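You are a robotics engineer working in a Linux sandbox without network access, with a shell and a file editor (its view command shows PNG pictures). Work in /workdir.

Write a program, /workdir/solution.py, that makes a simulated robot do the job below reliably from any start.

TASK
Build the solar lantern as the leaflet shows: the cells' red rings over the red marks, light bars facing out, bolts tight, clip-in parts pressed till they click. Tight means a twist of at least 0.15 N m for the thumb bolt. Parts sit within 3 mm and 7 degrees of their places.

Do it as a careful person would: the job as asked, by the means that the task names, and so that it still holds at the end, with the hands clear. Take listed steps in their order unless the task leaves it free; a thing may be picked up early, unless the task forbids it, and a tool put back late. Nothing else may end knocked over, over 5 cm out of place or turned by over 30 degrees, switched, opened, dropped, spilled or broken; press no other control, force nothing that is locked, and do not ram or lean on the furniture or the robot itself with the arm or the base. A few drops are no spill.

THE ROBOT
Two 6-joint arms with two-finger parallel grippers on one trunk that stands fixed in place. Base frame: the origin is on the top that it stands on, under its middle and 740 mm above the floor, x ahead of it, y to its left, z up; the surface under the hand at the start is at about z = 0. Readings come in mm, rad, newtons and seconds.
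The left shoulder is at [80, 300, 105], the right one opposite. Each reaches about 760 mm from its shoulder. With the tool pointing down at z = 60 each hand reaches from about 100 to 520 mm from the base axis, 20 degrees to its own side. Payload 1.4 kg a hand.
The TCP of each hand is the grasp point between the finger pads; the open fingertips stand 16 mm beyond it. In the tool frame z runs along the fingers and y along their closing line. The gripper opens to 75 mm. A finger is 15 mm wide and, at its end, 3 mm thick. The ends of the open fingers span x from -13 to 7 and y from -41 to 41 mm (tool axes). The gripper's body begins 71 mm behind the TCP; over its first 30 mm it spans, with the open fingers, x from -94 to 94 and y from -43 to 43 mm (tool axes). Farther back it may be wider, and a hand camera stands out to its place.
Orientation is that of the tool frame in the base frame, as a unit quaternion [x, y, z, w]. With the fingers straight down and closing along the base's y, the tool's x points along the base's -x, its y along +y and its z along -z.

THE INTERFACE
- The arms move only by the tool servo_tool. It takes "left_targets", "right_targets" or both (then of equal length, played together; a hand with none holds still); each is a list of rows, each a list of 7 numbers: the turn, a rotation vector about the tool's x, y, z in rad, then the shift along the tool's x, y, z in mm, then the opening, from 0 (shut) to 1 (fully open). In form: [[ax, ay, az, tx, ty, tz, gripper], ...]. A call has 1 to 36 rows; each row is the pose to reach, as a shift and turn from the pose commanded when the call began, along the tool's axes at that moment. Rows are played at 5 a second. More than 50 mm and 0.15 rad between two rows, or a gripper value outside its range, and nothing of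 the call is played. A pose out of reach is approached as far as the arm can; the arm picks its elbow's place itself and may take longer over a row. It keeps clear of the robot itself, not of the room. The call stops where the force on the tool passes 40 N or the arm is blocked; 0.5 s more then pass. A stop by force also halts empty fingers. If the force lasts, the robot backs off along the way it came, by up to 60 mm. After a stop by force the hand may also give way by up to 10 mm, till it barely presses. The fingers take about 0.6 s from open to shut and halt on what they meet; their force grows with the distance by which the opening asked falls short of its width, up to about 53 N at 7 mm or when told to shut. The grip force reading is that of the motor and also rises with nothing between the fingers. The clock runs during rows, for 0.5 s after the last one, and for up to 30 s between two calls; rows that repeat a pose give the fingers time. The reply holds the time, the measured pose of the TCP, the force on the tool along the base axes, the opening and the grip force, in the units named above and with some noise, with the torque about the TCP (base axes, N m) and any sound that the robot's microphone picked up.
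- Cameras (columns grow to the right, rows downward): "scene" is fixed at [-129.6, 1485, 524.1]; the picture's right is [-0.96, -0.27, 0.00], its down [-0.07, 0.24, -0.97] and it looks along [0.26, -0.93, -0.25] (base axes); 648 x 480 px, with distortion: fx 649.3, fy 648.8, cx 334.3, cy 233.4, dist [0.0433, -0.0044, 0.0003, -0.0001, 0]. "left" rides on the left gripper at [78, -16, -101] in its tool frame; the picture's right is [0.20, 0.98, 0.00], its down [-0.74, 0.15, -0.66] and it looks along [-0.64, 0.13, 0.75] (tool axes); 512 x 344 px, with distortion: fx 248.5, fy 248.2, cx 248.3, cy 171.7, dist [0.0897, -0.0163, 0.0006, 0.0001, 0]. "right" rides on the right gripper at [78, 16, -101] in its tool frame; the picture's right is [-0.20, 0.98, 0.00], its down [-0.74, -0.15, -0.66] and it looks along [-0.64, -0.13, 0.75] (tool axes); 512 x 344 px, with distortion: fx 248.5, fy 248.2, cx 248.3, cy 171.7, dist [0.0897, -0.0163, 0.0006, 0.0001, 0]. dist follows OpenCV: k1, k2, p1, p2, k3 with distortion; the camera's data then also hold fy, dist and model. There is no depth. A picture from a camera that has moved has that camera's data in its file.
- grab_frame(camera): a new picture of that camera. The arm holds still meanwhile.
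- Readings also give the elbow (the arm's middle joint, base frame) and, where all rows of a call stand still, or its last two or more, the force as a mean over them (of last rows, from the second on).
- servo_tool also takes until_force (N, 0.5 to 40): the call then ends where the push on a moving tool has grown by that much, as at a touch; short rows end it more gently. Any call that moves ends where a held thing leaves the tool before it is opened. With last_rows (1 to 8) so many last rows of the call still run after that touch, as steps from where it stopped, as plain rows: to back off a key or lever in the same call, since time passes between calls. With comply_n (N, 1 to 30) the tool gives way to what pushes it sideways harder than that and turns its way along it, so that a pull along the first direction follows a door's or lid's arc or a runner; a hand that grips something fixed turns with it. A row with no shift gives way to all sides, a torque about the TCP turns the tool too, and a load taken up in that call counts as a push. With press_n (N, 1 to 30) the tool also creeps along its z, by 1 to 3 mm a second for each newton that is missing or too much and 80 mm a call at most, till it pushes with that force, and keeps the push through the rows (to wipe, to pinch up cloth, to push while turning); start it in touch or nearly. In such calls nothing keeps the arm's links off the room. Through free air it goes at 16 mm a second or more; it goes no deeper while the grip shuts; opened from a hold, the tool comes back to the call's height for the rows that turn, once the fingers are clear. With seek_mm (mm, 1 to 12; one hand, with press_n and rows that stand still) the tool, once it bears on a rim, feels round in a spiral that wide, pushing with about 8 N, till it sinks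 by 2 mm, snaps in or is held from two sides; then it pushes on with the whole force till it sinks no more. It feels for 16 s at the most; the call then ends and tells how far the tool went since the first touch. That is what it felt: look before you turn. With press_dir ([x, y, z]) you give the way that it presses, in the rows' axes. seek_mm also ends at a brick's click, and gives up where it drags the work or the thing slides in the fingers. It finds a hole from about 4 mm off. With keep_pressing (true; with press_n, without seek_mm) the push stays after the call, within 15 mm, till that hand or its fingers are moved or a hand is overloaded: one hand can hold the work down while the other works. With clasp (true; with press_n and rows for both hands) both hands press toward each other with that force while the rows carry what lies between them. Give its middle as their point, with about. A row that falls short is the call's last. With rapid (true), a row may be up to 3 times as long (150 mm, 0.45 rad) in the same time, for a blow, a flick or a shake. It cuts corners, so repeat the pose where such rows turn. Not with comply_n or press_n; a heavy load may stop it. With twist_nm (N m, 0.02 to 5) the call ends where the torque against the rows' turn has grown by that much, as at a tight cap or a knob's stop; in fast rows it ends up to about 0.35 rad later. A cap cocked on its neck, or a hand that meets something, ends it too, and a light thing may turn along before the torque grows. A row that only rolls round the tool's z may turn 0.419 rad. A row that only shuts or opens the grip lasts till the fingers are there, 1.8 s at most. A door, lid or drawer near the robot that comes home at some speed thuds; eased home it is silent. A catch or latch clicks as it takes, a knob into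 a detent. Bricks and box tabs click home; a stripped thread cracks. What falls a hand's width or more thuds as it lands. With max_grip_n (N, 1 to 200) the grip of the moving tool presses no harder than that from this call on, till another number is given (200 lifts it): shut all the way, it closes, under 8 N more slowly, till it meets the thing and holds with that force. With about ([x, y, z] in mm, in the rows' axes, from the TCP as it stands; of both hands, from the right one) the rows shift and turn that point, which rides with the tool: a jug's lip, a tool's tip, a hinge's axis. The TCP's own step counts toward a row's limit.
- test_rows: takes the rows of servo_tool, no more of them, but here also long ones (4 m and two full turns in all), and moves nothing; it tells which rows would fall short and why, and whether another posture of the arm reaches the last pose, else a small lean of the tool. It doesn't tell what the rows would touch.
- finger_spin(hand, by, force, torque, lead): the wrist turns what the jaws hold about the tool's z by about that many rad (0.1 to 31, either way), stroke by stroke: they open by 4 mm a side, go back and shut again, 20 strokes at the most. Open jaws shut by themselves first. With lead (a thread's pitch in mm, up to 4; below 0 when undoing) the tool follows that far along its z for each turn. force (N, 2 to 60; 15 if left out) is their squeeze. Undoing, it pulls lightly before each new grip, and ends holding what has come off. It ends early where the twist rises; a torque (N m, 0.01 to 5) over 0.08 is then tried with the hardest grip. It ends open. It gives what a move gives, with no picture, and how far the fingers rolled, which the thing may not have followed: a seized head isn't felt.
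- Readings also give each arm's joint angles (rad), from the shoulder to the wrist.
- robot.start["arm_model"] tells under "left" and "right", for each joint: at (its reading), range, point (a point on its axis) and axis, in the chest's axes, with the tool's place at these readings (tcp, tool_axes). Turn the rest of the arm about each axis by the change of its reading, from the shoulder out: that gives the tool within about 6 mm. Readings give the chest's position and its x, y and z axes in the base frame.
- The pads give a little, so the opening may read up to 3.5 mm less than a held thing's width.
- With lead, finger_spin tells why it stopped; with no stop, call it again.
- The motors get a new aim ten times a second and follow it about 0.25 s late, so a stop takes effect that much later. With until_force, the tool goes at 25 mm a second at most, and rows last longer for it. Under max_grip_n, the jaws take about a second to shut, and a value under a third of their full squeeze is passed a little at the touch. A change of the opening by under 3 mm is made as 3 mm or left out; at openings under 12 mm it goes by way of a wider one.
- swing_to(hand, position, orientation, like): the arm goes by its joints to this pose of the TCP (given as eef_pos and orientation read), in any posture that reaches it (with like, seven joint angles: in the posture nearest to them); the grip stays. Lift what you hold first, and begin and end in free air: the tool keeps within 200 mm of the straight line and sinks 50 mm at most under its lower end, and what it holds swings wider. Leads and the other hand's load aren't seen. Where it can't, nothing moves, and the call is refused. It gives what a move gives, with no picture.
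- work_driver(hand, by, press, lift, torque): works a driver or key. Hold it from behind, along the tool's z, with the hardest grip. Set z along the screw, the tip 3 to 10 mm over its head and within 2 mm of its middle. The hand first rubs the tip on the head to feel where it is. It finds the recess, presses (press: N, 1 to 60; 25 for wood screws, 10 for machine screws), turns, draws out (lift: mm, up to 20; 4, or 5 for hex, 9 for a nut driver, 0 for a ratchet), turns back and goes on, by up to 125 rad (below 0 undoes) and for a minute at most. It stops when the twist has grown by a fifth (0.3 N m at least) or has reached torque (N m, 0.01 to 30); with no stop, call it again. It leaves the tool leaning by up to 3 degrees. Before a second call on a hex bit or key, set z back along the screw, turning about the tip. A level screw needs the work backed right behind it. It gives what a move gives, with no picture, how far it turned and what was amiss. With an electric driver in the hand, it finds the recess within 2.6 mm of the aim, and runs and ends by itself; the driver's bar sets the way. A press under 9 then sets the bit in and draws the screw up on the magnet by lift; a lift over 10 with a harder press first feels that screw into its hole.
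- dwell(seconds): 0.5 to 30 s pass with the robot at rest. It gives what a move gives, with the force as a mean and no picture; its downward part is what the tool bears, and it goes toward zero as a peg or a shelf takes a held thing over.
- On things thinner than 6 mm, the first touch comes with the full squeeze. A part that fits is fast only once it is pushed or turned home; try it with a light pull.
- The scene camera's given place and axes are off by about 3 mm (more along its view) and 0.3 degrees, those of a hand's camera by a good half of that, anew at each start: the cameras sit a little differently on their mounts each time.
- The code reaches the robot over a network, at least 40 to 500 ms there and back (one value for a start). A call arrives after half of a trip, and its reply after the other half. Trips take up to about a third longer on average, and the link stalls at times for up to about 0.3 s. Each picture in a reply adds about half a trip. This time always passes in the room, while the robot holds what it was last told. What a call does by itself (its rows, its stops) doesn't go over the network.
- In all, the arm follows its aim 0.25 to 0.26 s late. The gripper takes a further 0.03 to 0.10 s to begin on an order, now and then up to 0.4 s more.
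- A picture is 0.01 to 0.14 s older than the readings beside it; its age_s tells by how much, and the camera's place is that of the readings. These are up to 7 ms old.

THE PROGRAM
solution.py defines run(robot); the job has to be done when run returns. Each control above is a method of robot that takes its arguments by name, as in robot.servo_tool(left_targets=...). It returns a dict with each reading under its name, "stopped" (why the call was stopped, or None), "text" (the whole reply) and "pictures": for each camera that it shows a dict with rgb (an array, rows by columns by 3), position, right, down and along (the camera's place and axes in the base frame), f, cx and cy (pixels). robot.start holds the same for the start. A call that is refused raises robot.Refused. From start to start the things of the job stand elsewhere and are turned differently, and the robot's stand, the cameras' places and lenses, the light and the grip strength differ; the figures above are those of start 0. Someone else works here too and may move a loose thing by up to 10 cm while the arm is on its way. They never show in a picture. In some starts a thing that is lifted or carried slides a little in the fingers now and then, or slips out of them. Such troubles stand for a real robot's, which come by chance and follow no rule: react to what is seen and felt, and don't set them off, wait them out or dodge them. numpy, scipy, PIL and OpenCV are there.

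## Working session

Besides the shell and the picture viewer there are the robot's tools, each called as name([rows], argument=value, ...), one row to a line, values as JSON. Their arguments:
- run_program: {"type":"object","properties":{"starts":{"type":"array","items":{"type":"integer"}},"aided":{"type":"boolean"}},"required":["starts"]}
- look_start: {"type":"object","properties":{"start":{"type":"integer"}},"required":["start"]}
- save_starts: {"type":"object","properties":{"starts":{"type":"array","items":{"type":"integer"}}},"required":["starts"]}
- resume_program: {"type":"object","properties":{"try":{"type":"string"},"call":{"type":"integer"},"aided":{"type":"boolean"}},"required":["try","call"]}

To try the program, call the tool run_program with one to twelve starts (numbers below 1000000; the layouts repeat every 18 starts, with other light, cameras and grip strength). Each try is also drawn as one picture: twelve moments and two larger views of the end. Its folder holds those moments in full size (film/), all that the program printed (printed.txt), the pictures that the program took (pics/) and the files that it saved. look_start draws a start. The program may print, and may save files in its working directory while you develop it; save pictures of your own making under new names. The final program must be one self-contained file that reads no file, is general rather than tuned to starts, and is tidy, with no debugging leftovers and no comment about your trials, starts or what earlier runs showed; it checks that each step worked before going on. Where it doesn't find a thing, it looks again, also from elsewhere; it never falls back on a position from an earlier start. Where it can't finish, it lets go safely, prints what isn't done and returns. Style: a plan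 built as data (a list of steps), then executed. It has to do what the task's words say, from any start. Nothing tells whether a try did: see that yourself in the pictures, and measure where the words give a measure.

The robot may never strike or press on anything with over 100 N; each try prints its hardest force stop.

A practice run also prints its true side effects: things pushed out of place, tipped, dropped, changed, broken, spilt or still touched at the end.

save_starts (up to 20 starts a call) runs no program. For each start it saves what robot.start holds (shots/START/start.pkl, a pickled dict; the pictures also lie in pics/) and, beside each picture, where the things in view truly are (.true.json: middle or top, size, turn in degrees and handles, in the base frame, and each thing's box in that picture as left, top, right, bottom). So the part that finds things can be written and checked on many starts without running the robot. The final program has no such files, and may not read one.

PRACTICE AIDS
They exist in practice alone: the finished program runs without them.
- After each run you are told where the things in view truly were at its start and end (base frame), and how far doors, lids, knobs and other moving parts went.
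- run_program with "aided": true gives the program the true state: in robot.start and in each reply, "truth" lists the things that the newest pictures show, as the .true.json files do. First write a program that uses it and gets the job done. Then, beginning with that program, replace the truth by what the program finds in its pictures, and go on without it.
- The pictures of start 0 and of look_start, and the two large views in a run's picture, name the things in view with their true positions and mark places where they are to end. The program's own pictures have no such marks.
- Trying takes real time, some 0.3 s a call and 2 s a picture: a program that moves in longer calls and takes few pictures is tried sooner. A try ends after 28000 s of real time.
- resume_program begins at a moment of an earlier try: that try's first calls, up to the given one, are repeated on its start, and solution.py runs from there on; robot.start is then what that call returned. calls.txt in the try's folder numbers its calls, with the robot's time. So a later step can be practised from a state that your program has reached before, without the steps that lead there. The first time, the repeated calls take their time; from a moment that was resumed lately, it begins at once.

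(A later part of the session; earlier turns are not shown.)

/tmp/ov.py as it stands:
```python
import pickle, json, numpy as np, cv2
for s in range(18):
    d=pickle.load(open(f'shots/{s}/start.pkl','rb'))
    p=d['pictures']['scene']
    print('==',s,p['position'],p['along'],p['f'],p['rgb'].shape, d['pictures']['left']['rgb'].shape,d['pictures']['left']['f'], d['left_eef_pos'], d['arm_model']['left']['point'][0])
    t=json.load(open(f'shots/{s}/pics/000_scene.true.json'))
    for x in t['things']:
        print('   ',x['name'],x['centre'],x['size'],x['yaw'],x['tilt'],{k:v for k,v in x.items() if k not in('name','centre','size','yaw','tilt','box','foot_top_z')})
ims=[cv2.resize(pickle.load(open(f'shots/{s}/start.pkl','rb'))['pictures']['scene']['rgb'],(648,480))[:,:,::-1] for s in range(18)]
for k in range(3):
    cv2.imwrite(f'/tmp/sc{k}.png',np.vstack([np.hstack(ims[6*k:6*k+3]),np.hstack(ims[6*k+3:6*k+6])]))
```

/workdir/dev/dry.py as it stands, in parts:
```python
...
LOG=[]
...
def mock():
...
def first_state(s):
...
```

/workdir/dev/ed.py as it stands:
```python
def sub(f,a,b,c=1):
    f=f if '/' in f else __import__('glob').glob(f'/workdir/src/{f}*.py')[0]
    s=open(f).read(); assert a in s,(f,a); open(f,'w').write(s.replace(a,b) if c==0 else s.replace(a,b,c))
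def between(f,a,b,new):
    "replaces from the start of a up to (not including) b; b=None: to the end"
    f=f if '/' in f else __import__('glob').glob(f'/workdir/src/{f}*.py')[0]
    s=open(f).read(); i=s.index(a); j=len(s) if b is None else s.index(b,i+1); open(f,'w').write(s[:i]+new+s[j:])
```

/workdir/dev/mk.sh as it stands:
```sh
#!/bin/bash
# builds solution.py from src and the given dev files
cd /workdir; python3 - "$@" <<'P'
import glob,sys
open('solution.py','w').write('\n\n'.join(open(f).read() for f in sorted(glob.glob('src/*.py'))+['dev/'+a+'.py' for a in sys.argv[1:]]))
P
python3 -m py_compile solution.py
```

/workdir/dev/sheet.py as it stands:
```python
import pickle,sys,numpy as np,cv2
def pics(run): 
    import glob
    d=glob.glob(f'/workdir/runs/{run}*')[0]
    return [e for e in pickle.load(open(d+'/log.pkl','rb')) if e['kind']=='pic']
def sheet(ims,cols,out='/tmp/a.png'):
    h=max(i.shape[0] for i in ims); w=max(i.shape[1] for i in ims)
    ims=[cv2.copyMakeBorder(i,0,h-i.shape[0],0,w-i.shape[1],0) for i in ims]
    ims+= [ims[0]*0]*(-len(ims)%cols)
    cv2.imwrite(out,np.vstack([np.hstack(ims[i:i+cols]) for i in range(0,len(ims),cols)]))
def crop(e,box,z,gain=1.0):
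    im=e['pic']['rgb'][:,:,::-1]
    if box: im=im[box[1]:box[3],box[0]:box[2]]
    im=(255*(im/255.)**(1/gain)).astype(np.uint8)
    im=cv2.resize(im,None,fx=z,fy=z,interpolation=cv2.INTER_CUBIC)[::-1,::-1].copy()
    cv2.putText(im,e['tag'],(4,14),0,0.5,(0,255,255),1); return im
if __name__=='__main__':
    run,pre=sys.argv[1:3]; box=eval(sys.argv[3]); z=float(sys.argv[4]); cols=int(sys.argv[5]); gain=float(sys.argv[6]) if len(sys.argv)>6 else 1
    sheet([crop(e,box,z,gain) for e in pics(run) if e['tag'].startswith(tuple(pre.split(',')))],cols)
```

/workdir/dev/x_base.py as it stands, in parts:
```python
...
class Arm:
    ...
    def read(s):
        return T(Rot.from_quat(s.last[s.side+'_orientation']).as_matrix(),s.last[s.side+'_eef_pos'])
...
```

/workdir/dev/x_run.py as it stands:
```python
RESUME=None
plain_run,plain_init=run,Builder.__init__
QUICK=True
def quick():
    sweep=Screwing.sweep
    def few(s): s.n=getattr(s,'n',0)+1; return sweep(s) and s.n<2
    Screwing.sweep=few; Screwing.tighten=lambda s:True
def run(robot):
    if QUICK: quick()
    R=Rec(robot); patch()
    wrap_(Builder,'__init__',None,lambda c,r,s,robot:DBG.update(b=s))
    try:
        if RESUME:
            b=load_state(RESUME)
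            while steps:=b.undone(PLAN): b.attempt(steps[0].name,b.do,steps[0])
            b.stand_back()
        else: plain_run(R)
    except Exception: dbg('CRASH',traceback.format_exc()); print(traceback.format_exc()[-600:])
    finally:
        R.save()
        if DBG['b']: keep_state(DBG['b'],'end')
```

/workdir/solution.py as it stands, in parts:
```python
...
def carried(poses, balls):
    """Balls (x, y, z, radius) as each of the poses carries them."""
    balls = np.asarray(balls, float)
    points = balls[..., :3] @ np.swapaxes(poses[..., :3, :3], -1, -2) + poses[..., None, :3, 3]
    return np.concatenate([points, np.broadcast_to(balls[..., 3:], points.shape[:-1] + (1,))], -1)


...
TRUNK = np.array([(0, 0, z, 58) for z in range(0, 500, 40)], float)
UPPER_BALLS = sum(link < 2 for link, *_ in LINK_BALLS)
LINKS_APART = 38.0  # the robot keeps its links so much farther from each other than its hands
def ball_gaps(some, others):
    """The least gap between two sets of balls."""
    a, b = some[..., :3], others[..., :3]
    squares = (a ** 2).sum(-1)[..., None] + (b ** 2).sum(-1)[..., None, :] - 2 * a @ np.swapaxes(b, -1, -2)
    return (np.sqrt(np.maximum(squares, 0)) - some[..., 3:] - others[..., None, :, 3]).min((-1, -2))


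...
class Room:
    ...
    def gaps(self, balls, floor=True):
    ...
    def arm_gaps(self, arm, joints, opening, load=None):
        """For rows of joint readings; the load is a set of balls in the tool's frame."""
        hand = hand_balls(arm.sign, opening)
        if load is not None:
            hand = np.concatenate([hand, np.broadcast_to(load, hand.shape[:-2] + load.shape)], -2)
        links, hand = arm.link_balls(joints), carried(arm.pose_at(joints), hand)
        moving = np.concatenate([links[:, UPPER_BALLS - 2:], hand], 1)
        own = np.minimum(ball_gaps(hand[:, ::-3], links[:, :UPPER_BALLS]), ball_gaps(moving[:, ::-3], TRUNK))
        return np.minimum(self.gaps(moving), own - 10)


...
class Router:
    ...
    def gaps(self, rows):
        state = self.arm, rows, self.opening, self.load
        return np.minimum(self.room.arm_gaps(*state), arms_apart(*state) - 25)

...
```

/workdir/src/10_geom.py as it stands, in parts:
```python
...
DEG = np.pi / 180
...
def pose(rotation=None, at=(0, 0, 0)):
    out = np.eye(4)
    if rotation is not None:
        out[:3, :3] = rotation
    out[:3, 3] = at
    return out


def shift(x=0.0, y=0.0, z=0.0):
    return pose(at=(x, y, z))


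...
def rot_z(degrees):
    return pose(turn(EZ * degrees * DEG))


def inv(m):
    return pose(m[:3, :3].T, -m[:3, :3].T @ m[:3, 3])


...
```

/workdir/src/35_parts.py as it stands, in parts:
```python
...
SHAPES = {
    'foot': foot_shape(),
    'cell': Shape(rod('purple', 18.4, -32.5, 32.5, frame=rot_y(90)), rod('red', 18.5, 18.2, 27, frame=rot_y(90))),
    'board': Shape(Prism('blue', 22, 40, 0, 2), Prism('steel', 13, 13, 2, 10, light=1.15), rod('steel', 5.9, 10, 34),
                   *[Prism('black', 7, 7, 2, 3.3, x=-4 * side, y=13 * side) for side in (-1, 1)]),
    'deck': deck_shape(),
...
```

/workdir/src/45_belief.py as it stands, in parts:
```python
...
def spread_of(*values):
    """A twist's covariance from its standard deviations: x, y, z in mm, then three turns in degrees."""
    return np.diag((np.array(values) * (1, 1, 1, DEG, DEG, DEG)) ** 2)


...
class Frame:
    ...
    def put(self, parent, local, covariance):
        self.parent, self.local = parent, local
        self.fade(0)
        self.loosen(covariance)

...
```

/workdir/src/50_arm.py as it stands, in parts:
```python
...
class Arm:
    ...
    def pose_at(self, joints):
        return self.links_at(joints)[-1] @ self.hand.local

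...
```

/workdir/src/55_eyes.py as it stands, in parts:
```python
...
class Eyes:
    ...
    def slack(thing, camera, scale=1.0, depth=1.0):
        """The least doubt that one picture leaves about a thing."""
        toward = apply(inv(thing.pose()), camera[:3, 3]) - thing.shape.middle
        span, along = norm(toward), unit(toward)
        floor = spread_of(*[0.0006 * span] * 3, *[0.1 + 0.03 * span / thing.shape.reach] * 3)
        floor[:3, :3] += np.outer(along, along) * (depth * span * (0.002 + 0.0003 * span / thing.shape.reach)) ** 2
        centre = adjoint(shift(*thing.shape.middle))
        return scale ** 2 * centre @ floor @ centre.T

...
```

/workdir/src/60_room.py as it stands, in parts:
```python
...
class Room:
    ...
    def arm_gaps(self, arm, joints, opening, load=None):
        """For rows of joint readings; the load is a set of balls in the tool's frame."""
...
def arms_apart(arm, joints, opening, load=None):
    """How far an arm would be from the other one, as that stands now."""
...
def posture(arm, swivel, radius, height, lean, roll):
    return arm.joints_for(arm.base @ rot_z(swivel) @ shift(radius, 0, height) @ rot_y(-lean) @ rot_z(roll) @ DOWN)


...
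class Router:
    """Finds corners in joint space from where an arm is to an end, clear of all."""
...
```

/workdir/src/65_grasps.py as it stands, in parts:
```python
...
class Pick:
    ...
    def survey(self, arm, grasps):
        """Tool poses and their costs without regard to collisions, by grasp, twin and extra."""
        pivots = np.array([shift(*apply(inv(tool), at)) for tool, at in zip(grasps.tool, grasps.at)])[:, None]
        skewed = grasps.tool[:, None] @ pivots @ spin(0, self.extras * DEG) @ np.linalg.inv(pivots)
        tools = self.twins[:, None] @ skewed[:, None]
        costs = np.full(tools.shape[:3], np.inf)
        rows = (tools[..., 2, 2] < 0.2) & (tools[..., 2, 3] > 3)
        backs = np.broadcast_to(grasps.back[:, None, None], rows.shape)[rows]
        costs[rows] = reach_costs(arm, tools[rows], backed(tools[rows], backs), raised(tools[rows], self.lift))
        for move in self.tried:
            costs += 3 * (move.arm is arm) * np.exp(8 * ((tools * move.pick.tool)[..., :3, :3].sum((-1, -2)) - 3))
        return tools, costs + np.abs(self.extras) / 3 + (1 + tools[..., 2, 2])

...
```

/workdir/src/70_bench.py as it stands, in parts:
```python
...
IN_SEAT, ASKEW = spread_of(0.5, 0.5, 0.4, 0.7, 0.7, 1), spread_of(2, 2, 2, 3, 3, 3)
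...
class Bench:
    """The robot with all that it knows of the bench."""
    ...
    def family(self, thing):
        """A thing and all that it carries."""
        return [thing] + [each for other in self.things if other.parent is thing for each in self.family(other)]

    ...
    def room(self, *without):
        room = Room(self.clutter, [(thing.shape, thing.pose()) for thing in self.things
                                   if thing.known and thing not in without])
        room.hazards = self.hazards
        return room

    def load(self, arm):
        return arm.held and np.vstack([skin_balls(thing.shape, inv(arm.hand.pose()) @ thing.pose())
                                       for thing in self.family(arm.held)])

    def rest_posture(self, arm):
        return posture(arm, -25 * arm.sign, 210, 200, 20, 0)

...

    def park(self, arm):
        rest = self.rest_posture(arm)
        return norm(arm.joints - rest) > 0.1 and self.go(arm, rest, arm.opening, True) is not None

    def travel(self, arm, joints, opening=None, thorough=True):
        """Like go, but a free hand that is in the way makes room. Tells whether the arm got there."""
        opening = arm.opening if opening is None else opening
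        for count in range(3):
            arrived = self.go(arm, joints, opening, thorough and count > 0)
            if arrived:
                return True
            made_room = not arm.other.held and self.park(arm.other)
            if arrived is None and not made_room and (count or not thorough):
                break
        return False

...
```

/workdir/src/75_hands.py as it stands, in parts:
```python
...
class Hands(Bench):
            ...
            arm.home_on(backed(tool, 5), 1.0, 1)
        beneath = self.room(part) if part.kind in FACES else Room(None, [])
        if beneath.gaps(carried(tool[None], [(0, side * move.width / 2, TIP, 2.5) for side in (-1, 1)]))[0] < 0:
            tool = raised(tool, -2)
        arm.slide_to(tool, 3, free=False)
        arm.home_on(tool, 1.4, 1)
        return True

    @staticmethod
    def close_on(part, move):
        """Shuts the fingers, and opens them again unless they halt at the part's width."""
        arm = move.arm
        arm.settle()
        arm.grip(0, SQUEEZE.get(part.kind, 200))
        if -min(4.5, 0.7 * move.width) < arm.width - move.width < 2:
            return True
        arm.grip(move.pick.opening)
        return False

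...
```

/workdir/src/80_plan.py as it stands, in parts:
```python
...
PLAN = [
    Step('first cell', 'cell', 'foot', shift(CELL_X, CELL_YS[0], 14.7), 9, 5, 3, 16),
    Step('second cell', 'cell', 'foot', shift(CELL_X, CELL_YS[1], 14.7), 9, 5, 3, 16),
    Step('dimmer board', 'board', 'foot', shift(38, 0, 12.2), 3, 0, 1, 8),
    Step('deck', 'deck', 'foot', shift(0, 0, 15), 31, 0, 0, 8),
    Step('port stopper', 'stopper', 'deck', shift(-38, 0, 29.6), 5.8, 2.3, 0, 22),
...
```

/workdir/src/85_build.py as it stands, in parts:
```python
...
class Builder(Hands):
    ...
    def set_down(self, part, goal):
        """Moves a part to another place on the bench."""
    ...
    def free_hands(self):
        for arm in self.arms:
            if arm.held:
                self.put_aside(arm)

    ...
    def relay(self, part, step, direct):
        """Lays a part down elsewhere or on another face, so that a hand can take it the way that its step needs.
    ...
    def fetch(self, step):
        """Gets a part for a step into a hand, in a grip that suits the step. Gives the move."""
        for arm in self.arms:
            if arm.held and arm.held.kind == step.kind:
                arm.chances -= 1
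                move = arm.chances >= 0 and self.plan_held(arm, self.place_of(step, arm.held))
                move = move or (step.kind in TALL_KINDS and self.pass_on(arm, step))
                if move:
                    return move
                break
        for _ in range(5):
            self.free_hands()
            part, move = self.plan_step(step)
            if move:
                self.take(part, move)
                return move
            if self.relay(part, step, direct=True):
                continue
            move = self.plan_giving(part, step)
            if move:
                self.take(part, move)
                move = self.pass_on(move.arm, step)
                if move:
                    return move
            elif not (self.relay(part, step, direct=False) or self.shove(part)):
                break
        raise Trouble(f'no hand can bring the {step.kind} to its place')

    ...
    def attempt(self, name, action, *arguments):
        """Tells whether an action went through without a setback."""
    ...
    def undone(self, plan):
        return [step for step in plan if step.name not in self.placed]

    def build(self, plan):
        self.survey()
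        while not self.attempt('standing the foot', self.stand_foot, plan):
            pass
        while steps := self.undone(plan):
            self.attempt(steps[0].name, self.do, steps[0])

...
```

```bash
cd /workdir; sed -n '/^class Outline/,$p' src/30_vision.py; cat /tmp/d1.txt /tmp/d2.txt | cut -c1-330 | tail -9
```

```text
class Outline:
    """The edges of the first thing of a scene as a camera should see them, with the colours on their two sides.

    A thing that stands off the bench can have anything behind it, so those colours are taken from the picture."""

    def __init__(self, picture, camera, scene, spacing=2.5):
        shape, place = scene[0]
        self.picture, self.camera, self.scene = picture, camera, scene
        seen = inv(camera) @ place
        eye = inv(seen)[:3, 3]
        pitch = spacing * norm(eye - shape.middle) / picture.focal[0]
        marks = [piece.edge_marks(eye, pitch) for piece in shape.pieces]
        self.points = np.vstack([piece.points_at(m) for piece, m in zip(shape.pieces, marks)])
        tangents = np.vstack([m[:, 5:8] @ piece.frame[:3, :3].T for piece, m in zip(shape.pieces, marks)])
        self.edge = np.concatenate([100 * k + m[:, 8] for k, m in enumerate(marks)]).astype(int)
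        ahead = apply(seen, self.points)
        self.range = norm(ahead)
        self.pixels = picture.project(ahead)
        along = picture.project(ahead + 0.1 * tangents @ seen[:3, :3].T) - self.pixels
        self.normals = unit(along)[:, ::-1] * (1, -1)
        stretch = norm(along) * 10 * self.range / picture.focal[0]
        curve = np.concatenate([piece.radius * m[:, 7] for piece, m in zip(shape.pieces, marks)])
        self.slack = self.range / 110 + np.sqrt(0.6 * curve * self.range / picture.focal[0]) / np.maximum(stretch, 0.25)
        self.keep(picture.shows(self.pixels, 4) & (ahead[:, 2] > 20) & (stretch > 0.25))
        depth, colour, owner = self.across(np.array([-0.2, 0.2]))
        self.contrast = colour[:, 1] - colour[:, 0]
        self.outward = np.diff((owner != 0) * 1)[:, 0] * (apply(place, self.points)[:, 2] > 45)
        self.inner = np.where(self.outward[:, None] > 0, colour[:, 0], colour[:, 1])
        gap = np.where(owner == 0, np.abs(depth - self.range[:, None]), np.inf).min(1)
        telling = norm(self.contrast) > np.where(owner.max(1) > 0, 45, 14)
        telling |= (self.outward != 0) & (owner.min(1) < 0)
        self.keep((gap < self.slack) & (depth.min(1) > self.range - self.slack) & telling)

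    def keep(self, rows):
        for name in ('points', 'edge', 'slack', 'range', 'pixels', 'normals', 'contrast', 'outward', 'inner', 'kernel', 'zero'):
            if hasattr(self, name):
                setattr(self, name, getattr(self, name)[rows])

    def __len__(self):
        return len(self.points)

    def across(self, offsets):
        pixels = self.pixels[:, None] + offsets[:, None] * self.normals[:, None]
        rays = self.picture.rays(pixels) @ self.camera[:3, :3].T if len(self) else np.zeros((0, 3))
        depth, colour, owner = trace(self.scene, self.camera[:3, 3], rays)
        size = pixels.shape[:2]
        return depth.reshape(size), colour.reshape(*size, 3), owner.reshape(size)

    def agreement(self, pixels, blur):
        """How well each edge point fits the picture if it lies at pixels (trials x points x 2)."""
        slopes = self.picture.at(self.picture.slope(blur), pixels)
        normals, rows = self.normals.astype(np.float32), self.outward != 0
        slopes = slopes[..., :3] * normals[:, :1] + slopes[..., 3:] * normals[:, 1:]
        fits = np.einsum('tpk,pk->tp', slopes, unit(self.contrast).astype(np.float32))
        if rows.any():
            way = self.outward[rows, None]
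            behind = self.picture.at(self.picture.soft(blur), pixels[:, rows] + (1 + 1.5 * blur) * way * normals[rows])
            fits[:, rows] = np.einsum('tpk,tpk->tp', slopes[:, rows], way * unit(behind - self.inner[rows]))
        return fits * self.picture.shows(pixels)

    def prepare(self):
        """Draws the expected colour profile across each edge point; its slope is the filter that finds it."""
        offsets = np.arange(-4.125, 4.2, TAP / 2)
        _, colour, owner = self.across(offsets)
        behind = self.picture.at(self.picture.soft(1.0), self.pixels + 3.5 * self.outward[:, None] * self.normals)
        colour = np.where(((owner != 0) & (self.outward[:, None] * offsets > 0))[..., None], behind[:, None], colour)
        self.contrast = np.where(self.outward[:, None], self.outward[:, None] * (behind - self.inner), self.contrast)
        colour = (colour[:, ::2] + colour[:, 1::2]) / 2
        slope = gaussian_filter1d(colour, BLUR / TAP, axis=1, order=1, mode='nearest')
        self.kernel = (slope * np.exp(-0.5 * (TAPS / 1.2) ** 2)[:, None])[:, 4:-4]
        own = self.respond(slope)
        best = own[:, 1:-1].argmax(1) + 1
        self.zero = peak_at(own, best) * TAP - 2
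        self.kernel = self.kernel / np.maximum(own.max(1), 1e-6)[:, None, None]
        self.keep((np.abs(self.zero) < 0.7) & (np.sqrt(np.maximum(own.max(1), 0)) > 4))
        return self

    def respond(self, slope):
        windows = np.lib.stride_tricks.sliding_window_view(slope, self.kernel.shape[1], axis=1)
        return np.einsum('psck,pkc->ps', windows, self.kernel)

    def measure(self, pixels, reach):
        """Offset along the normal of the edge nearest to each pixel, and its strength (1: as expected)."""
        offsets = np.arange(-reach - 3, reach + 3.01, TAP)
        line = pixels[:, None] + offsets[:, None] * self.normals[:, None]
        along = (self.normals[:, ::-1] * (1, -1))[:, None]
        profile = sum(lookup(self.picture.rgb, line + k * along, cv2.INTER_CUBIC) for k in (-0.9, 0, 0.9)) / 3
        response = self.respond(np.gradient(profile, axis=1))
        places = offsets[4:-4]
        inner = response[:, 1:-1]
        crest = (inner >= response[:, :-2]) & (inner >= response[:, 2:]) & (inner > 0)
        merit = crest * np.minimum(inner, 1.0) * np.exp(-0.5 * (places[1:-1] / (0.7 * reach)) ** 2)
        best = merit.argmax(1) + 1
        strength = response[np.arange(len(best)), best] * (merit.max(1) > 0)
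        return places[0] + peak_at(response, best) * TAP - self.zero, strength

    def jacobian(self, seen):
        """Pixels of the points, and their motion along the normals for a twist of the thing in its own frame."""
        ahead = apply(seen, self.points)
        pixels = self.picture.project(ahead)
        moved = self.picture.project(ahead[:, None] + 0.01 * seen[:3, :3].T) - pixels[:, None]
        pull = np.einsum('pak,pk->pa', moved, self.normals) * 100
        return pixels, np.c_[pull, np.cross(self.points, pull)]

    def weights(self, strength):
        """Points of one edge share their bias, so a long edge counts for less than its number of points."""
        _, group, count = np.unique(self.edge, return_inverse=True, return_counts=True)
        noise = 0.12 + 9.0 / np.maximum(norm(self.contrast) * np.minimum(strength, 1.5), 1.0)
        bias = 0.015 + (0.13 * self.picture.focal[0] / self.range) ** 2
        return (strength > 0.2) / (noise ** 2 + bias * count[group])


def peak_at(curves, index):
    rows = np.arange(len(curves))
    before, at, after = (curves[rows, index + k] for k in (-1, 0, 1))
    return index + np.clip(0.5 * (before - after) / np.minimum(before - 2 * at + after, -1e-9), -1, 1)


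def rough_fit(outline, seen, doubt, dice):
    """Draws poses from the doubt about a thing and narrows them down to the one whose edges agree best."""
    root = np.linalg.cholesky(doubt + 1e-10 * np.eye(6))
    rows = np.linspace(0, len(outline) - 1, min(len(outline), 110)).astype(int)
    outline.keep(rows)

    def pixels_for(draws):
        twists = draws @ root.T
        points = outline.points @ Rotation.from_rotvec(twists[:, 3:]).as_matrix().transpose(0, 2, 1)
        return outline.picture.project(apply(seen, points + twists[:, None, :3]))

    sway = np.sqrt(((pixels_for(np.eye(6)) - outline.pixels) ** 2).sum(2).mean(1).sum())
    kept, scatter, count = np.zeros((1, 6)), 1.3, int(np.clip(12 * sway ** 2, 200, 1200))
    while True:
        blur = 4.0 if sway * scatter > 12 else 2.0 if sway * scatter > 3 else 1.0
        draws = np.vstack([kept, kept[np.arange(count) % len(kept)] + scatter * dice.normal(size=(count, 6))])
        merit = outline.agreement(pixels_for(draws), blur).mean(1) - 0.004 * (draws ** 2).sum(1)
        kept, scatter, count = draws[np.argsort(-merit)[:10]], scatter * 0.4, 250
        if sway * scatter < 0.6:
            return root @ kept[0], merit.max()


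Fit = namedtuple('Fit', 'place information edges count')


def fine_fit(picture, camera, scene, start, doubt):
    """Moves the first thing of a scene until its edges lie on the picture's. The doubt is about its place there."""
    shape, expected = scene[0]
    scene, place = list(scene), start
    prior = np.linalg.inv(doubt + 1e-10 * np.eye(6))
    for reach in (3, 2):
        scene[0] = shape, place
        outline = Outline(picture, camera, scene)
        if len(outline) < 8 or len(outline.prepare()) < 8:
            return None
        offsets, strength = outline.measure(outline.pixels, reach)
        targets = outline.pixels + offsets[:, None] * outline.normals
        for step in range(5):
            pixels, jacobian = outline.jacobian(inv(camera) @ place)
            misses = ((targets - pixels) * outline.normals).sum(1)
            weights = outline.weights(strength) / (1 + (misses / max(0.55, reach / (step + 1.5))) ** 2) ** 2
            information = (jacobian.T * weights) @ jacobian
            pull = jacobian.T @ (weights * misses) + prior @ twist_of(inv(place) @ expected)
            place = place @ step_of(np.linalg.solve(information + prior, pull))
    pixels, jacobian = outline.jacobian(inv(camera) @ place)
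    misses = ((targets - pixels) * outline.normals).sum(1)
    found = (np.abs(misses) < 0.9) & (strength > 0.25)
    return Fit(place, information, found.mean(), len(outline))


def expected_colours(picture, camera, scene, pixels):
    """The colours that a scene gives the pixels, with a camera's blur, and who owns each pixel."""
    spots = pixels[:, None] + np.array([(0, 0), (1.4, 0), (-0.7, 1.2), (-0.7, -1.2)])
    _, colours, owners = trace(scene, camera[:3, 3], picture.rays(spots) @ camera[:3, :3].T)
    return colours.reshape(-1, 4, 3).mean(1), owners[::4]


def pixels_around(picture, shape, seen, most=500):
    rows, columns = np.nonzero(picture.silhouette(shape, seen, 3))
    return np.c_[columns, rows][::max(1, len(rows) // most)]


def likeness(picture, camera, scene, shades=(1,)):
    """The share of the pixels on and round the first thing of a scene that have its colours, in the best of some shades."""
    shape, place = scene[0]
    pixels = pixels_around(picture, shape, inv(camera) @ place)
    if len(pixels) < 10:
        return 0.0
    colours, owners = expected_colours(picture, camera, scene, pixels)
    good = np.exp(-(norm(tint(np.multiply.outer(shades, colours)) - picture.at(picture.tints, pixels)) / 0.28) ** 2)
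    inside, beside = (good[:, owners == owner].mean(1).max() if owner in owners else 1.0 * (owner < 0) for owner in (0, -1))
    return inside * (0.5 + 0.5 * beside) if len(shades) == 1 else inside
9 FAIL no hand can bring the handle to its place 192s foot [369. 301.] 156 | cell:l6 cell:l6 board:l6 deck:l3 stopp:l7 LAY stopp:l8 LAY stopp:l5 knob:l5 core:l2 bar:l4 bar:l6 bar:l6 bar:l9 globe:l2 disc:l5 pilla:l2 pilla:l3 SHOVE True roof:l4 LAY roof:l4 bolt:l5 bolt:l5 screw18 screw18 panel:l7 SHOVE False
1 ok 108s foot [402. -10.] 160 | foot:r4 LAY cell:l6 cell:l4 LAY cell:l6 board:l6 deck:l3 stopp:l7 stopp:r10 HAND True knob:r5 core:l3 bar:l5 bar:r6 bar:r6 bar:r9 globe:l3 disc:r7 pilla:r3 pilla:r3 roof:l4 bolt:r5 bolt:r5 screw13 screw16 panel:l9 handl:r6
3 ok 133s foot [322. -96.] -167 | cell:l7 cell:r9 board:r6 deck:l3 stopp:l7 stopp:r10 HAND True knob:r5 core:r2 bar:r4 NO TRAVEL left bar:r6 bar:r6 bar:r8 globe:r2 disc:r5 pilla:r2 pilla:r2 roof:r7 bolt:r5 bolt:r5 screw16 screw21 panel:r10 handl:r3
5 ok 106s foot [234. -180.] 140 | foot:l5 LAY cell:l7 cell:l10 board:l7 deck:r3 stopp:l8 LAY stopp:r5 knob:l5 core:l3 bar:l5 bar:r6 bar:r6 bar:r6 globe:r2 disc:r5 pilla:r3 pilla:l3 roof:l5 bolt:r5 bolt:r5 screw21 screw21 panel:l10 handl:l8
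7 ok 173s foot [290. 24.] 0 | foot:l4 LAY cell:l6 cell:l4 LAY cell:l6 board:l6 deck:l3 stopp:l6 stopp:r11 HAND True knob:r5 core:r3 bar:r4 bar:r8 bar:r8 bar:r6 globe:l2 disc:r6 NO TRAVEL left pilla:r3 pilla:r3 roof:l4 bolt:r5 bolt:r5 screw21 screw16 panel:l7 handl:r8 LAY handl:r7
```

```bash
cd /workdir; python3 dev/ov.py 24:15 687 698 4 300 2>&1 | tail -3
```

```text
(no output)
```

View /tmp/a.png

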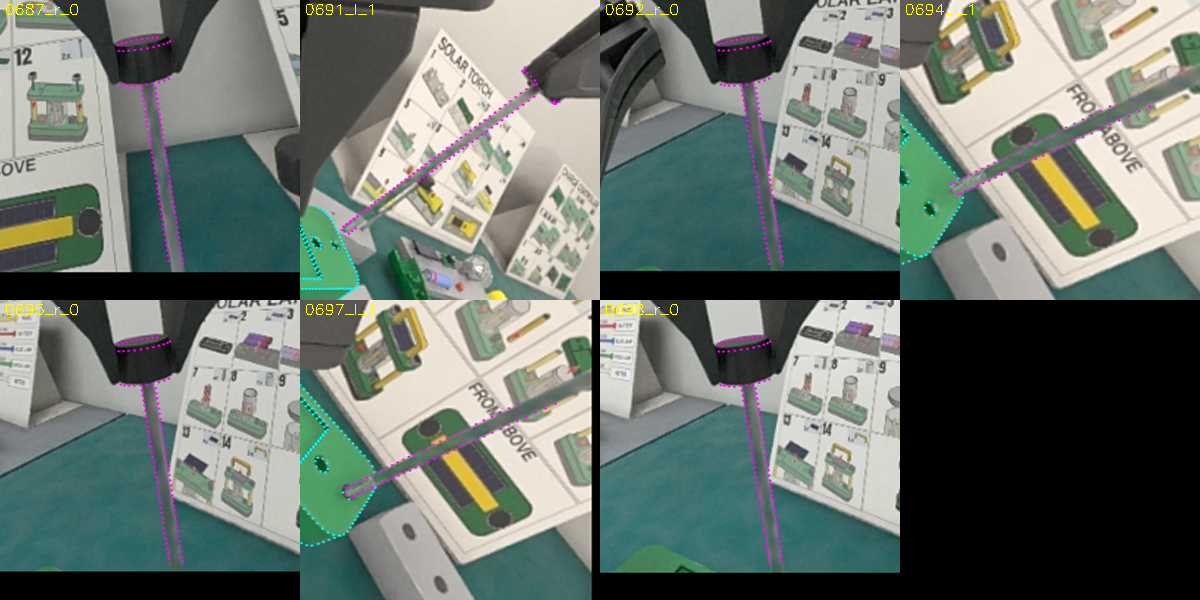

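```bash
cd /workdir; cat > /tmp/e3.py <<'E'
exec(open('dev/ed.py').read())
sub('55',"""        floor = spread_of(*[0.0006 * span] * 3, *[0.1 + 0.03 * span / thing.shape.reach] * 3)
""","""        sways = np.cross(np.cross(np.eye(3)[:, None], thing.shape.skin - thing.shape.middle), along).reshape(3, -1)
        floor = spread_of(*[0.0006 * span] * 3, 0.12, 0.12, 0.12)
        floor[3:, 3:] += (0.00042 * span) ** 2 * len(thing.shape.skin) * np.linalg.inv(sways @ sways.T)
""")
E
python3 /tmp/e3.py; cat > /tmp/r7.py <<'E'
exec(open('/workdir/dev/all.py').read())
class T: pass
for k in ('bolt','pillar','bar','roof','stopper','knob','core','globe','cell','panel','handle'):
    t=T(); t.shape=SHAPES[k]; t.pose=lambda:np.eye(4); out=[]
    for el in (10,45):
        cam=shift(*t.shape.middle+150*np.array([0,-np.cos(el*DEG),np.sin(el*DEG)]))
        out.append(np.sqrt(np.diag(Eyes.slack(t,cam)))[3:]/DEG)
    print(k,*out,'old',round(0.1+0.03*150/t.shape.reach,2))
E
python3 /tmp/r7.py; sleep 420; cat /tmp/d1.txt /tmp/d2.txt | cut -c1-330 | tail -n +6
```

```text
bolt [0.34 0.14 0.58] [0.15 0.14 0.49] old 0.16
pillar [0.52 0.17 0.73] [0.21 0.17 0.61] old 0.2
bar [1.02 0.23 2.11] [0.3  0.23 0.92] old 0.27
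roof [0.2  0.14 0.19] [0.24 0.21 0.19] old 0.16
stopper [0.5  0.57 0.5 ] [0.58 0.65 0.47] old 0.44
knob [0.72 0.42 0.72] [0.61 0.49 0.6 ] old 0.44
core [0.43 0.24 0.44] [0.31 0.25 0.38] old 0.26
globe [0.24 0.16 0.24] [0.19 0.16 0.21] old 0.19
cell [0.59 0.22 0.58] [0.57 0.42 0.43] old 0.23
panel [0.23 0.19 0.22] [0.29 0.3  0.22] old 0.21
handle [0.57 0.16 0.59] [0.26 0.2  0.23] old 0.18
11 ok 146s foot [290. 24.] 160 | foot:r4 LAY cell:l6 cell:l7 board:l6 deck:l3 stopp:l8 stopp:r11 HAND True knob:r5 core:l2 bar:l5 bar:r6 bar:r6 bar:r6 globe:l3 disc:r6 pilla:l3 pilla:r2 roof:l4 bolt:r5 bolt:r5 screw16 screw21 panel:l7 handl:r11
port stopper: no way to the stopper; trying again
port stopper: no way to the stopper; trying again
port stopper: no way to the stopper; trying again
port stopper: no way to the stopper; trying again
port stopper: no way to the stopper; trying again
port stopper: no way to the stopper; trying again
port stopper: no way to the stopper; trying again
port stopper: no way to the stopper; trying again
port stopper: no way to the stopper; trying again
13 FAIL port stopper failed time after time 127s foot [318. 330.] 160 | foot:l4 LAY cell:l6 cell:l6 board:l6 deck:l3 stopp:r10 NO TRAVEL right stopp:r16 NO TRAVEL right stopp:r22 NO TRAVEL right stopp:r28 NO TRAVEL right stopp:r34 NO TRAVEL right stopp:r40 NO TRAVEL right stopp:r46 NO TRAVEL right stopp:r52 NO TRAVEL right stopp
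15 ok 109s foot [318. 92.] 120 | foot:l4 LAY cell:l8 cell:l7 LAY cell:l6 board:l7 deck:l3 stopp:l8 LAY stopp:l5 knob:l5 core:l2 bar:l4 bar:l6 bar:r6 bar:r6 globe:l2 disc:l5 pilla:l3 pilla:l3 roof:l4 bolt:r5 bolt:r5 screw18 screw21 panel:l7 handl:r11
8 ok 173s foot [262. -112.] -40 | foot:r4 LAY cell:l7 cell:l6 board:r6 deck:l3 stopp:l7 stopp:r10 HAND True knob:r5 core:r2 bar:r4 bar:r6 bar:l7 bar:r6 globe:l3 disc:r5 pilla:r3 pilla:r3 roof:l4 bolt:r5 bolt:r5 screw21 screw21 panel:l9 handl:l7
10 ok 113s foot [318. 24.] 160 | foot:r5 LAY cell:l6 cell:l6 board:l6 deck:l3 stopp:l8 stopp:r9 HAND True knob:r5 core:r3 bar:l5 bar:r6 bar:r6 bar:r6 globe:l3 disc:l6 pilla:r3 pilla:r3 roof:l4 bolt:r5 bolt:r5 screw15 screw19 panel:l8 handl:r7
12 ok 122s foot [206. -78.] 120 | foot:r5 LAY cell:l6 cell:l7 noview right board:l6 deck:l3 stopp:l8 LAY stopp:l6 knob:r5 core:r2 bar:r7 bar:r6 bar:r6 bar:r6 globe:l2 disc:r5 pilla:r3 pilla:r3 roof:l4 bolt:r5 bolt:r5 screw21 screw16 panel:l8 handl:r9 handl:l3 HAND True
14 ok 126s foot [262. -112.] -40 | foot:r4 LAY cell:l6 cell:l6 board:r6 deck:l4 stopp:l9 stopp:r10 HAND True knob:r5 core:r2 bar:r4 bar:r6 bar:r8 bar:r6 globe:l3 disc:r5 pilla:r2 pilla:r2 roof:l4 bolt:r5 bolt:r5 screw20 screw18 panel:l8 handl:l9 LAY handl:l7
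```

```bash
cd /workdir; cat > /tmp/e4.py <<'E'
exec(open('dev/ed.py').read())
sub('65',"""        for move in self.tried:
            costs += 3 * (move.arm is arm) * np.exp(8 * ((tools * move.pick.tool)[..., :3, :3].sum((-1, -2)) - 3))
        return tools, costs + np.abs(self.extras) / 3 + (1 + tools[..., 2, 2])""","""        repeats = sum(np.exp(8 * ((tools * move.pick.tool)[..., :3, :3].sum((-1, -2)) - 3)) for move in self.tried if move.arm is arm)
        return tools, costs + np.where(repeats < 2.2, 3 * repeats, np.inf) + np.abs(self.extras) / 3 + (1 + tools[..., 2, 2])""")
sub('85',"""            elif not (self.relay(""","""            elif part.tried:
                part.tried = []
            elif not (self.relay(""")
sub('85',"        for _ in range(5):\n            self.free_hands()","        for _ in range(7):\n            self.free_hands()")
E
python3 /tmp/e4.py; (python3 dev/dry.py 9 13 > /tmp/d1.txt 2>&1 &) ; cat > /tmp/r8.py <<'E'
exec(open('/workdir/dev/dry.py').read().split("if __name__")[0])
b=first_state(13); mock(); b.survey=lambda:None
def stand(steps): b.set_down(b.foot,shift(318,330)@rot_z(160))
b.stand_foot=stand
tr=Bench.travel
def spy(s,arm,j,opening=None,**k):
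    r=tr(s,arm,j,opening,**k)
    if not r and arm.side=='right' and k.get('thorough',True):
        R=Router(s.room(),arm,j,opening); print('ends',R.at_ends,arms_apart(arm,R.ends,opening),s.room().arm_gaps(arm,R.ends,opening),arm.pose_at(R.ends)[:,:3,3],R.ends,arm.other.hand.pose()[:3,3]); 
    return r
Bench.travel=spy
try: b.build(PLAN[:5])
except Trouble as e: print(e)
print(' '.join(LOG))
E
python3 /tmp/r8.py 2>&1 | tail -12; sleep 150; cat /tmp/d1.txt; tail -1 /tmp/d2.txt
```

```text
 [1.29 1.01 0.67 1.32 2.   1.24]] [250.32 388.75 200.01]
port stopper: no way to the stopper; trying again
ends [20.    3.36] [101.41  28.36] [20.    4.71] [[256.96 199.13  71.57]
 [231.68 192.98  39.24]] [[1.13 0.53 1.51 0.43 1.59 0.89]
 [1.29 1.01 0.67 1.32 2.   1.24]] [250.32 388.75 200.01]
port stopper: no way to the stopper; trying again
ends [20.    3.36] [101.41  28.36] [20.    4.71] [[256.96 199.13  71.57]
 [231.68 192.98  39.24]] [[1.13 0.53 1.51 0.43 1.59 0.89]
 [1.29 1.01 0.67 1.32 2.   1.24]] [250.32 388.75 200.01]
port stopper: no way to the stopper; trying again
port stopper failed time after time
foot:l4 LAY cell:l6 cell:l6 board:l6 deck:l3 stopp:r10 NO TRAVEL right stopp:r16 NO TRAVEL right stopp:r22 NO TRAVEL right stopp:r10 NO TRAVEL right stopp:r16 NO TRAVEL right stopp:r22 NO TRAVEL right stopp:r10 NO TRAVEL right stopp:r16 NO TRAVEL right stopp:r22 NO TRAVEL right
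handle: no way to lay the handle down; trying again
9 ok 179s foot [262. 24.] 160 | foot:l4 LAY cell:l6 cell:l8 board:l6 deck:l3 stopp:l8 stopp:r10 HAND True knob:l5 core:l2 bar:l4 bar:l6 bar:r6 bar:r9 globe:l2 disc:r5 pilla:l2 pilla:l3 SHOVE True roof:l4 LAY roof:l4 bolt:l5 bolt:l5 screw17 screw18 panel:l7 handl:l5 LAY NO TRAVEL left HAND False handl:r10 HAND True handl:l4 HAND True
16 ok 129s foot [206. -112.] 140 | foot:r4 LAY cell:l13 cell:l7 LAY cell:l6 noview right board:l6 deck:l3 stopp:l9 stopp:r10 HAND True knob:r5 core:r2 bar:l5 bar:r6 bar:r6 bar:r6 globe:l3 disc:r8 pilla:r3 pilla:r3 roof:l4 bolt:r5 bolt:r5 screw21 screw21 panel:l8 handl:l8
```

```bash
cd /workdir; cat > /tmp/e5.py <<'E'
exec(open('dev/ed.py').read())
sub('70',"""    def rest_posture(self, arm):
        return posture(arm, -25 * arm.sign, 210, 200, 20, 0)""","""    @staticmethod
    def rest_posture(arm, swivel=25):
        return posture(arm, -swivel * arm.sign, 210, 200, 20, 0)""")
sub('70',"""    def park(self, arm):
        rest = self.rest_posture(arm)""","""    def park(self, arm, swivel=25):
        rest = self.rest_posture(arm, swivel)""")
sub('70',"self.park(arm.other)","self.park(arm.other, 60 if count else 25)")
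E
python3 /tmp/e5.py; cat > /tmp/r9.py <<'E'
exec(open('/workdir/dev/dry.py').read().split("if __name__")[0])
b=first_state(9); mock(); b.survey=lambda:None
tr=Bench.travel
def spy(s,arm,j,opening=None,**k):
    r=tr(s,arm,j,opening,**k)
    if not r and k.get('thorough',True):
        room=s.room(*s.family(arm.held) if arm.held else ()); R=Router(room,arm,j,arm.width,s.load(arm)); print('ends',R.at_ends,arms_apart(arm,R.ends,arm.width),arm.pose_at(R.ends)[:,:3,3],R.ends,arm.other.hand.pose()[:3,3]); 
    return r
Bench.travel=spy
b.set_down(b.foot,shift(262,24)@rot_z(160))
for st in PLAN[:-1]:
    if isinstance(st,Step):
        p=next(t for t in b.things if t.kind==st.kind and not t.built); p.put(b.foot,st.seat,IN_SEAT); p.built=True; b.placed[st.name]=p,st.seat
    else: b.placed[st.name]=b.placed[st.host]
while steps:=b.undone(PLAN): b.attempt(steps[0].name,b.do,steps[0])
print(' '.join(LOG))
E
python3 /tmp/r9.py 2>&1 | tail -12 & python3 /tmp/r8.py 2>&1 | tail -3; wait; cat /tmp/d1.txt | tail -1
```

```text
ends [20.   -7.33] [460.76  17.67] [[ 124.74  588.66   43.05]
 [ 163.86 -178.91   43.02]] [[-1.17  0.27  1.88  1.1   1.65 -0.89]
 [ 1.2   0.91  0.87  1.4   1.44  1.77]] [ 165.   -481.87  200.  ]
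handle: no way to lay the handle down; trying again
foot:l4 LAY handl:l5 LAY NO TRAVEL left HAND False handl:r10 HAND True handl:l4 HAND True
port stopper: no way to the stopper; trying again
port stopper failed time after time
foot:l4 LAY cell:l6 cell:l6 board:l6 deck:l3 stopp:r10 NO TRAVEL right stopp:r16 NO TRAVEL right stopp:r22 NO TRAVEL right stopp:r10 NO TRAVEL right stopp:r16 NO TRAVEL right stopp:r22 NO TRAVEL right stopp:r10 NO TRAVEL right stopp:r16 NO TRAVEL right stopp:r22 NO TRAVEL right
13 ok 139s foot [206. 24.] 140 | foot:l4 LAY cell:l6 cell:l6 board:l6 deck:l3 stopp:l9 stopp:r11 HAND True knob:l5 core:l2 bar:l4 bar:l6 bar:r6 bar:r6 globe:l2 disc:l6 pilla:l2 pilla:l3 roof:l4 bolt:l5 bolt:l5 screw19 screw19 panel:l7 handl:l6 HAND False handl:r9 HAND True handl:l4 HAND True
```

```bash
cd /workdir; cat > /tmp/e6.py <<'E'
exec(open('dev/ed.py').read())
sub('60',"""        return np.minimum(self.gaps(moving), own - 10)""","""        column = carried(arm.other.stand.local, COLUMN)
        other = np.minimum(ball_gaps(hand[:, ::-3], column), ball_gaps(links, column) - LINKS_APART)
        return np.minimum(self.gaps(moving), np.minimum(own - 10, other - 32))""")
sub('60',"UPPER_BALLS =","COLUMN = np.array([(0, 0, z, 52) for z in range(35, 220, 35)], float)  # what stays in the way of an arm, whatever its posture\nUPPER_BALLS =")
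sub('60',"what stays in the way of an arm, whatever its posture","the part of an arm that cannot make room for the other")
sub('dev/x_run.py',"QUICK=True","QUICK=False")
E
python3 /tmp/e6.py; python3 /tmp/r9.py 2>&1 | tail -4 & python3 /tmp/r8.py 2>&1 | tail -2; wait; dev/mk.sh dbg x_run; python3 -c "import ast;ast.parse(open('solution.py').read())"; cp -r src bak/src_027
```

```text
foot:l4 LAY handl:l6 LAY handl:r8
foot:l4 LAY cell:l6 cell:l6 board:l6 deck:l3 stopp:l6 LAY stopp:r8 LAY stopp:l5
```

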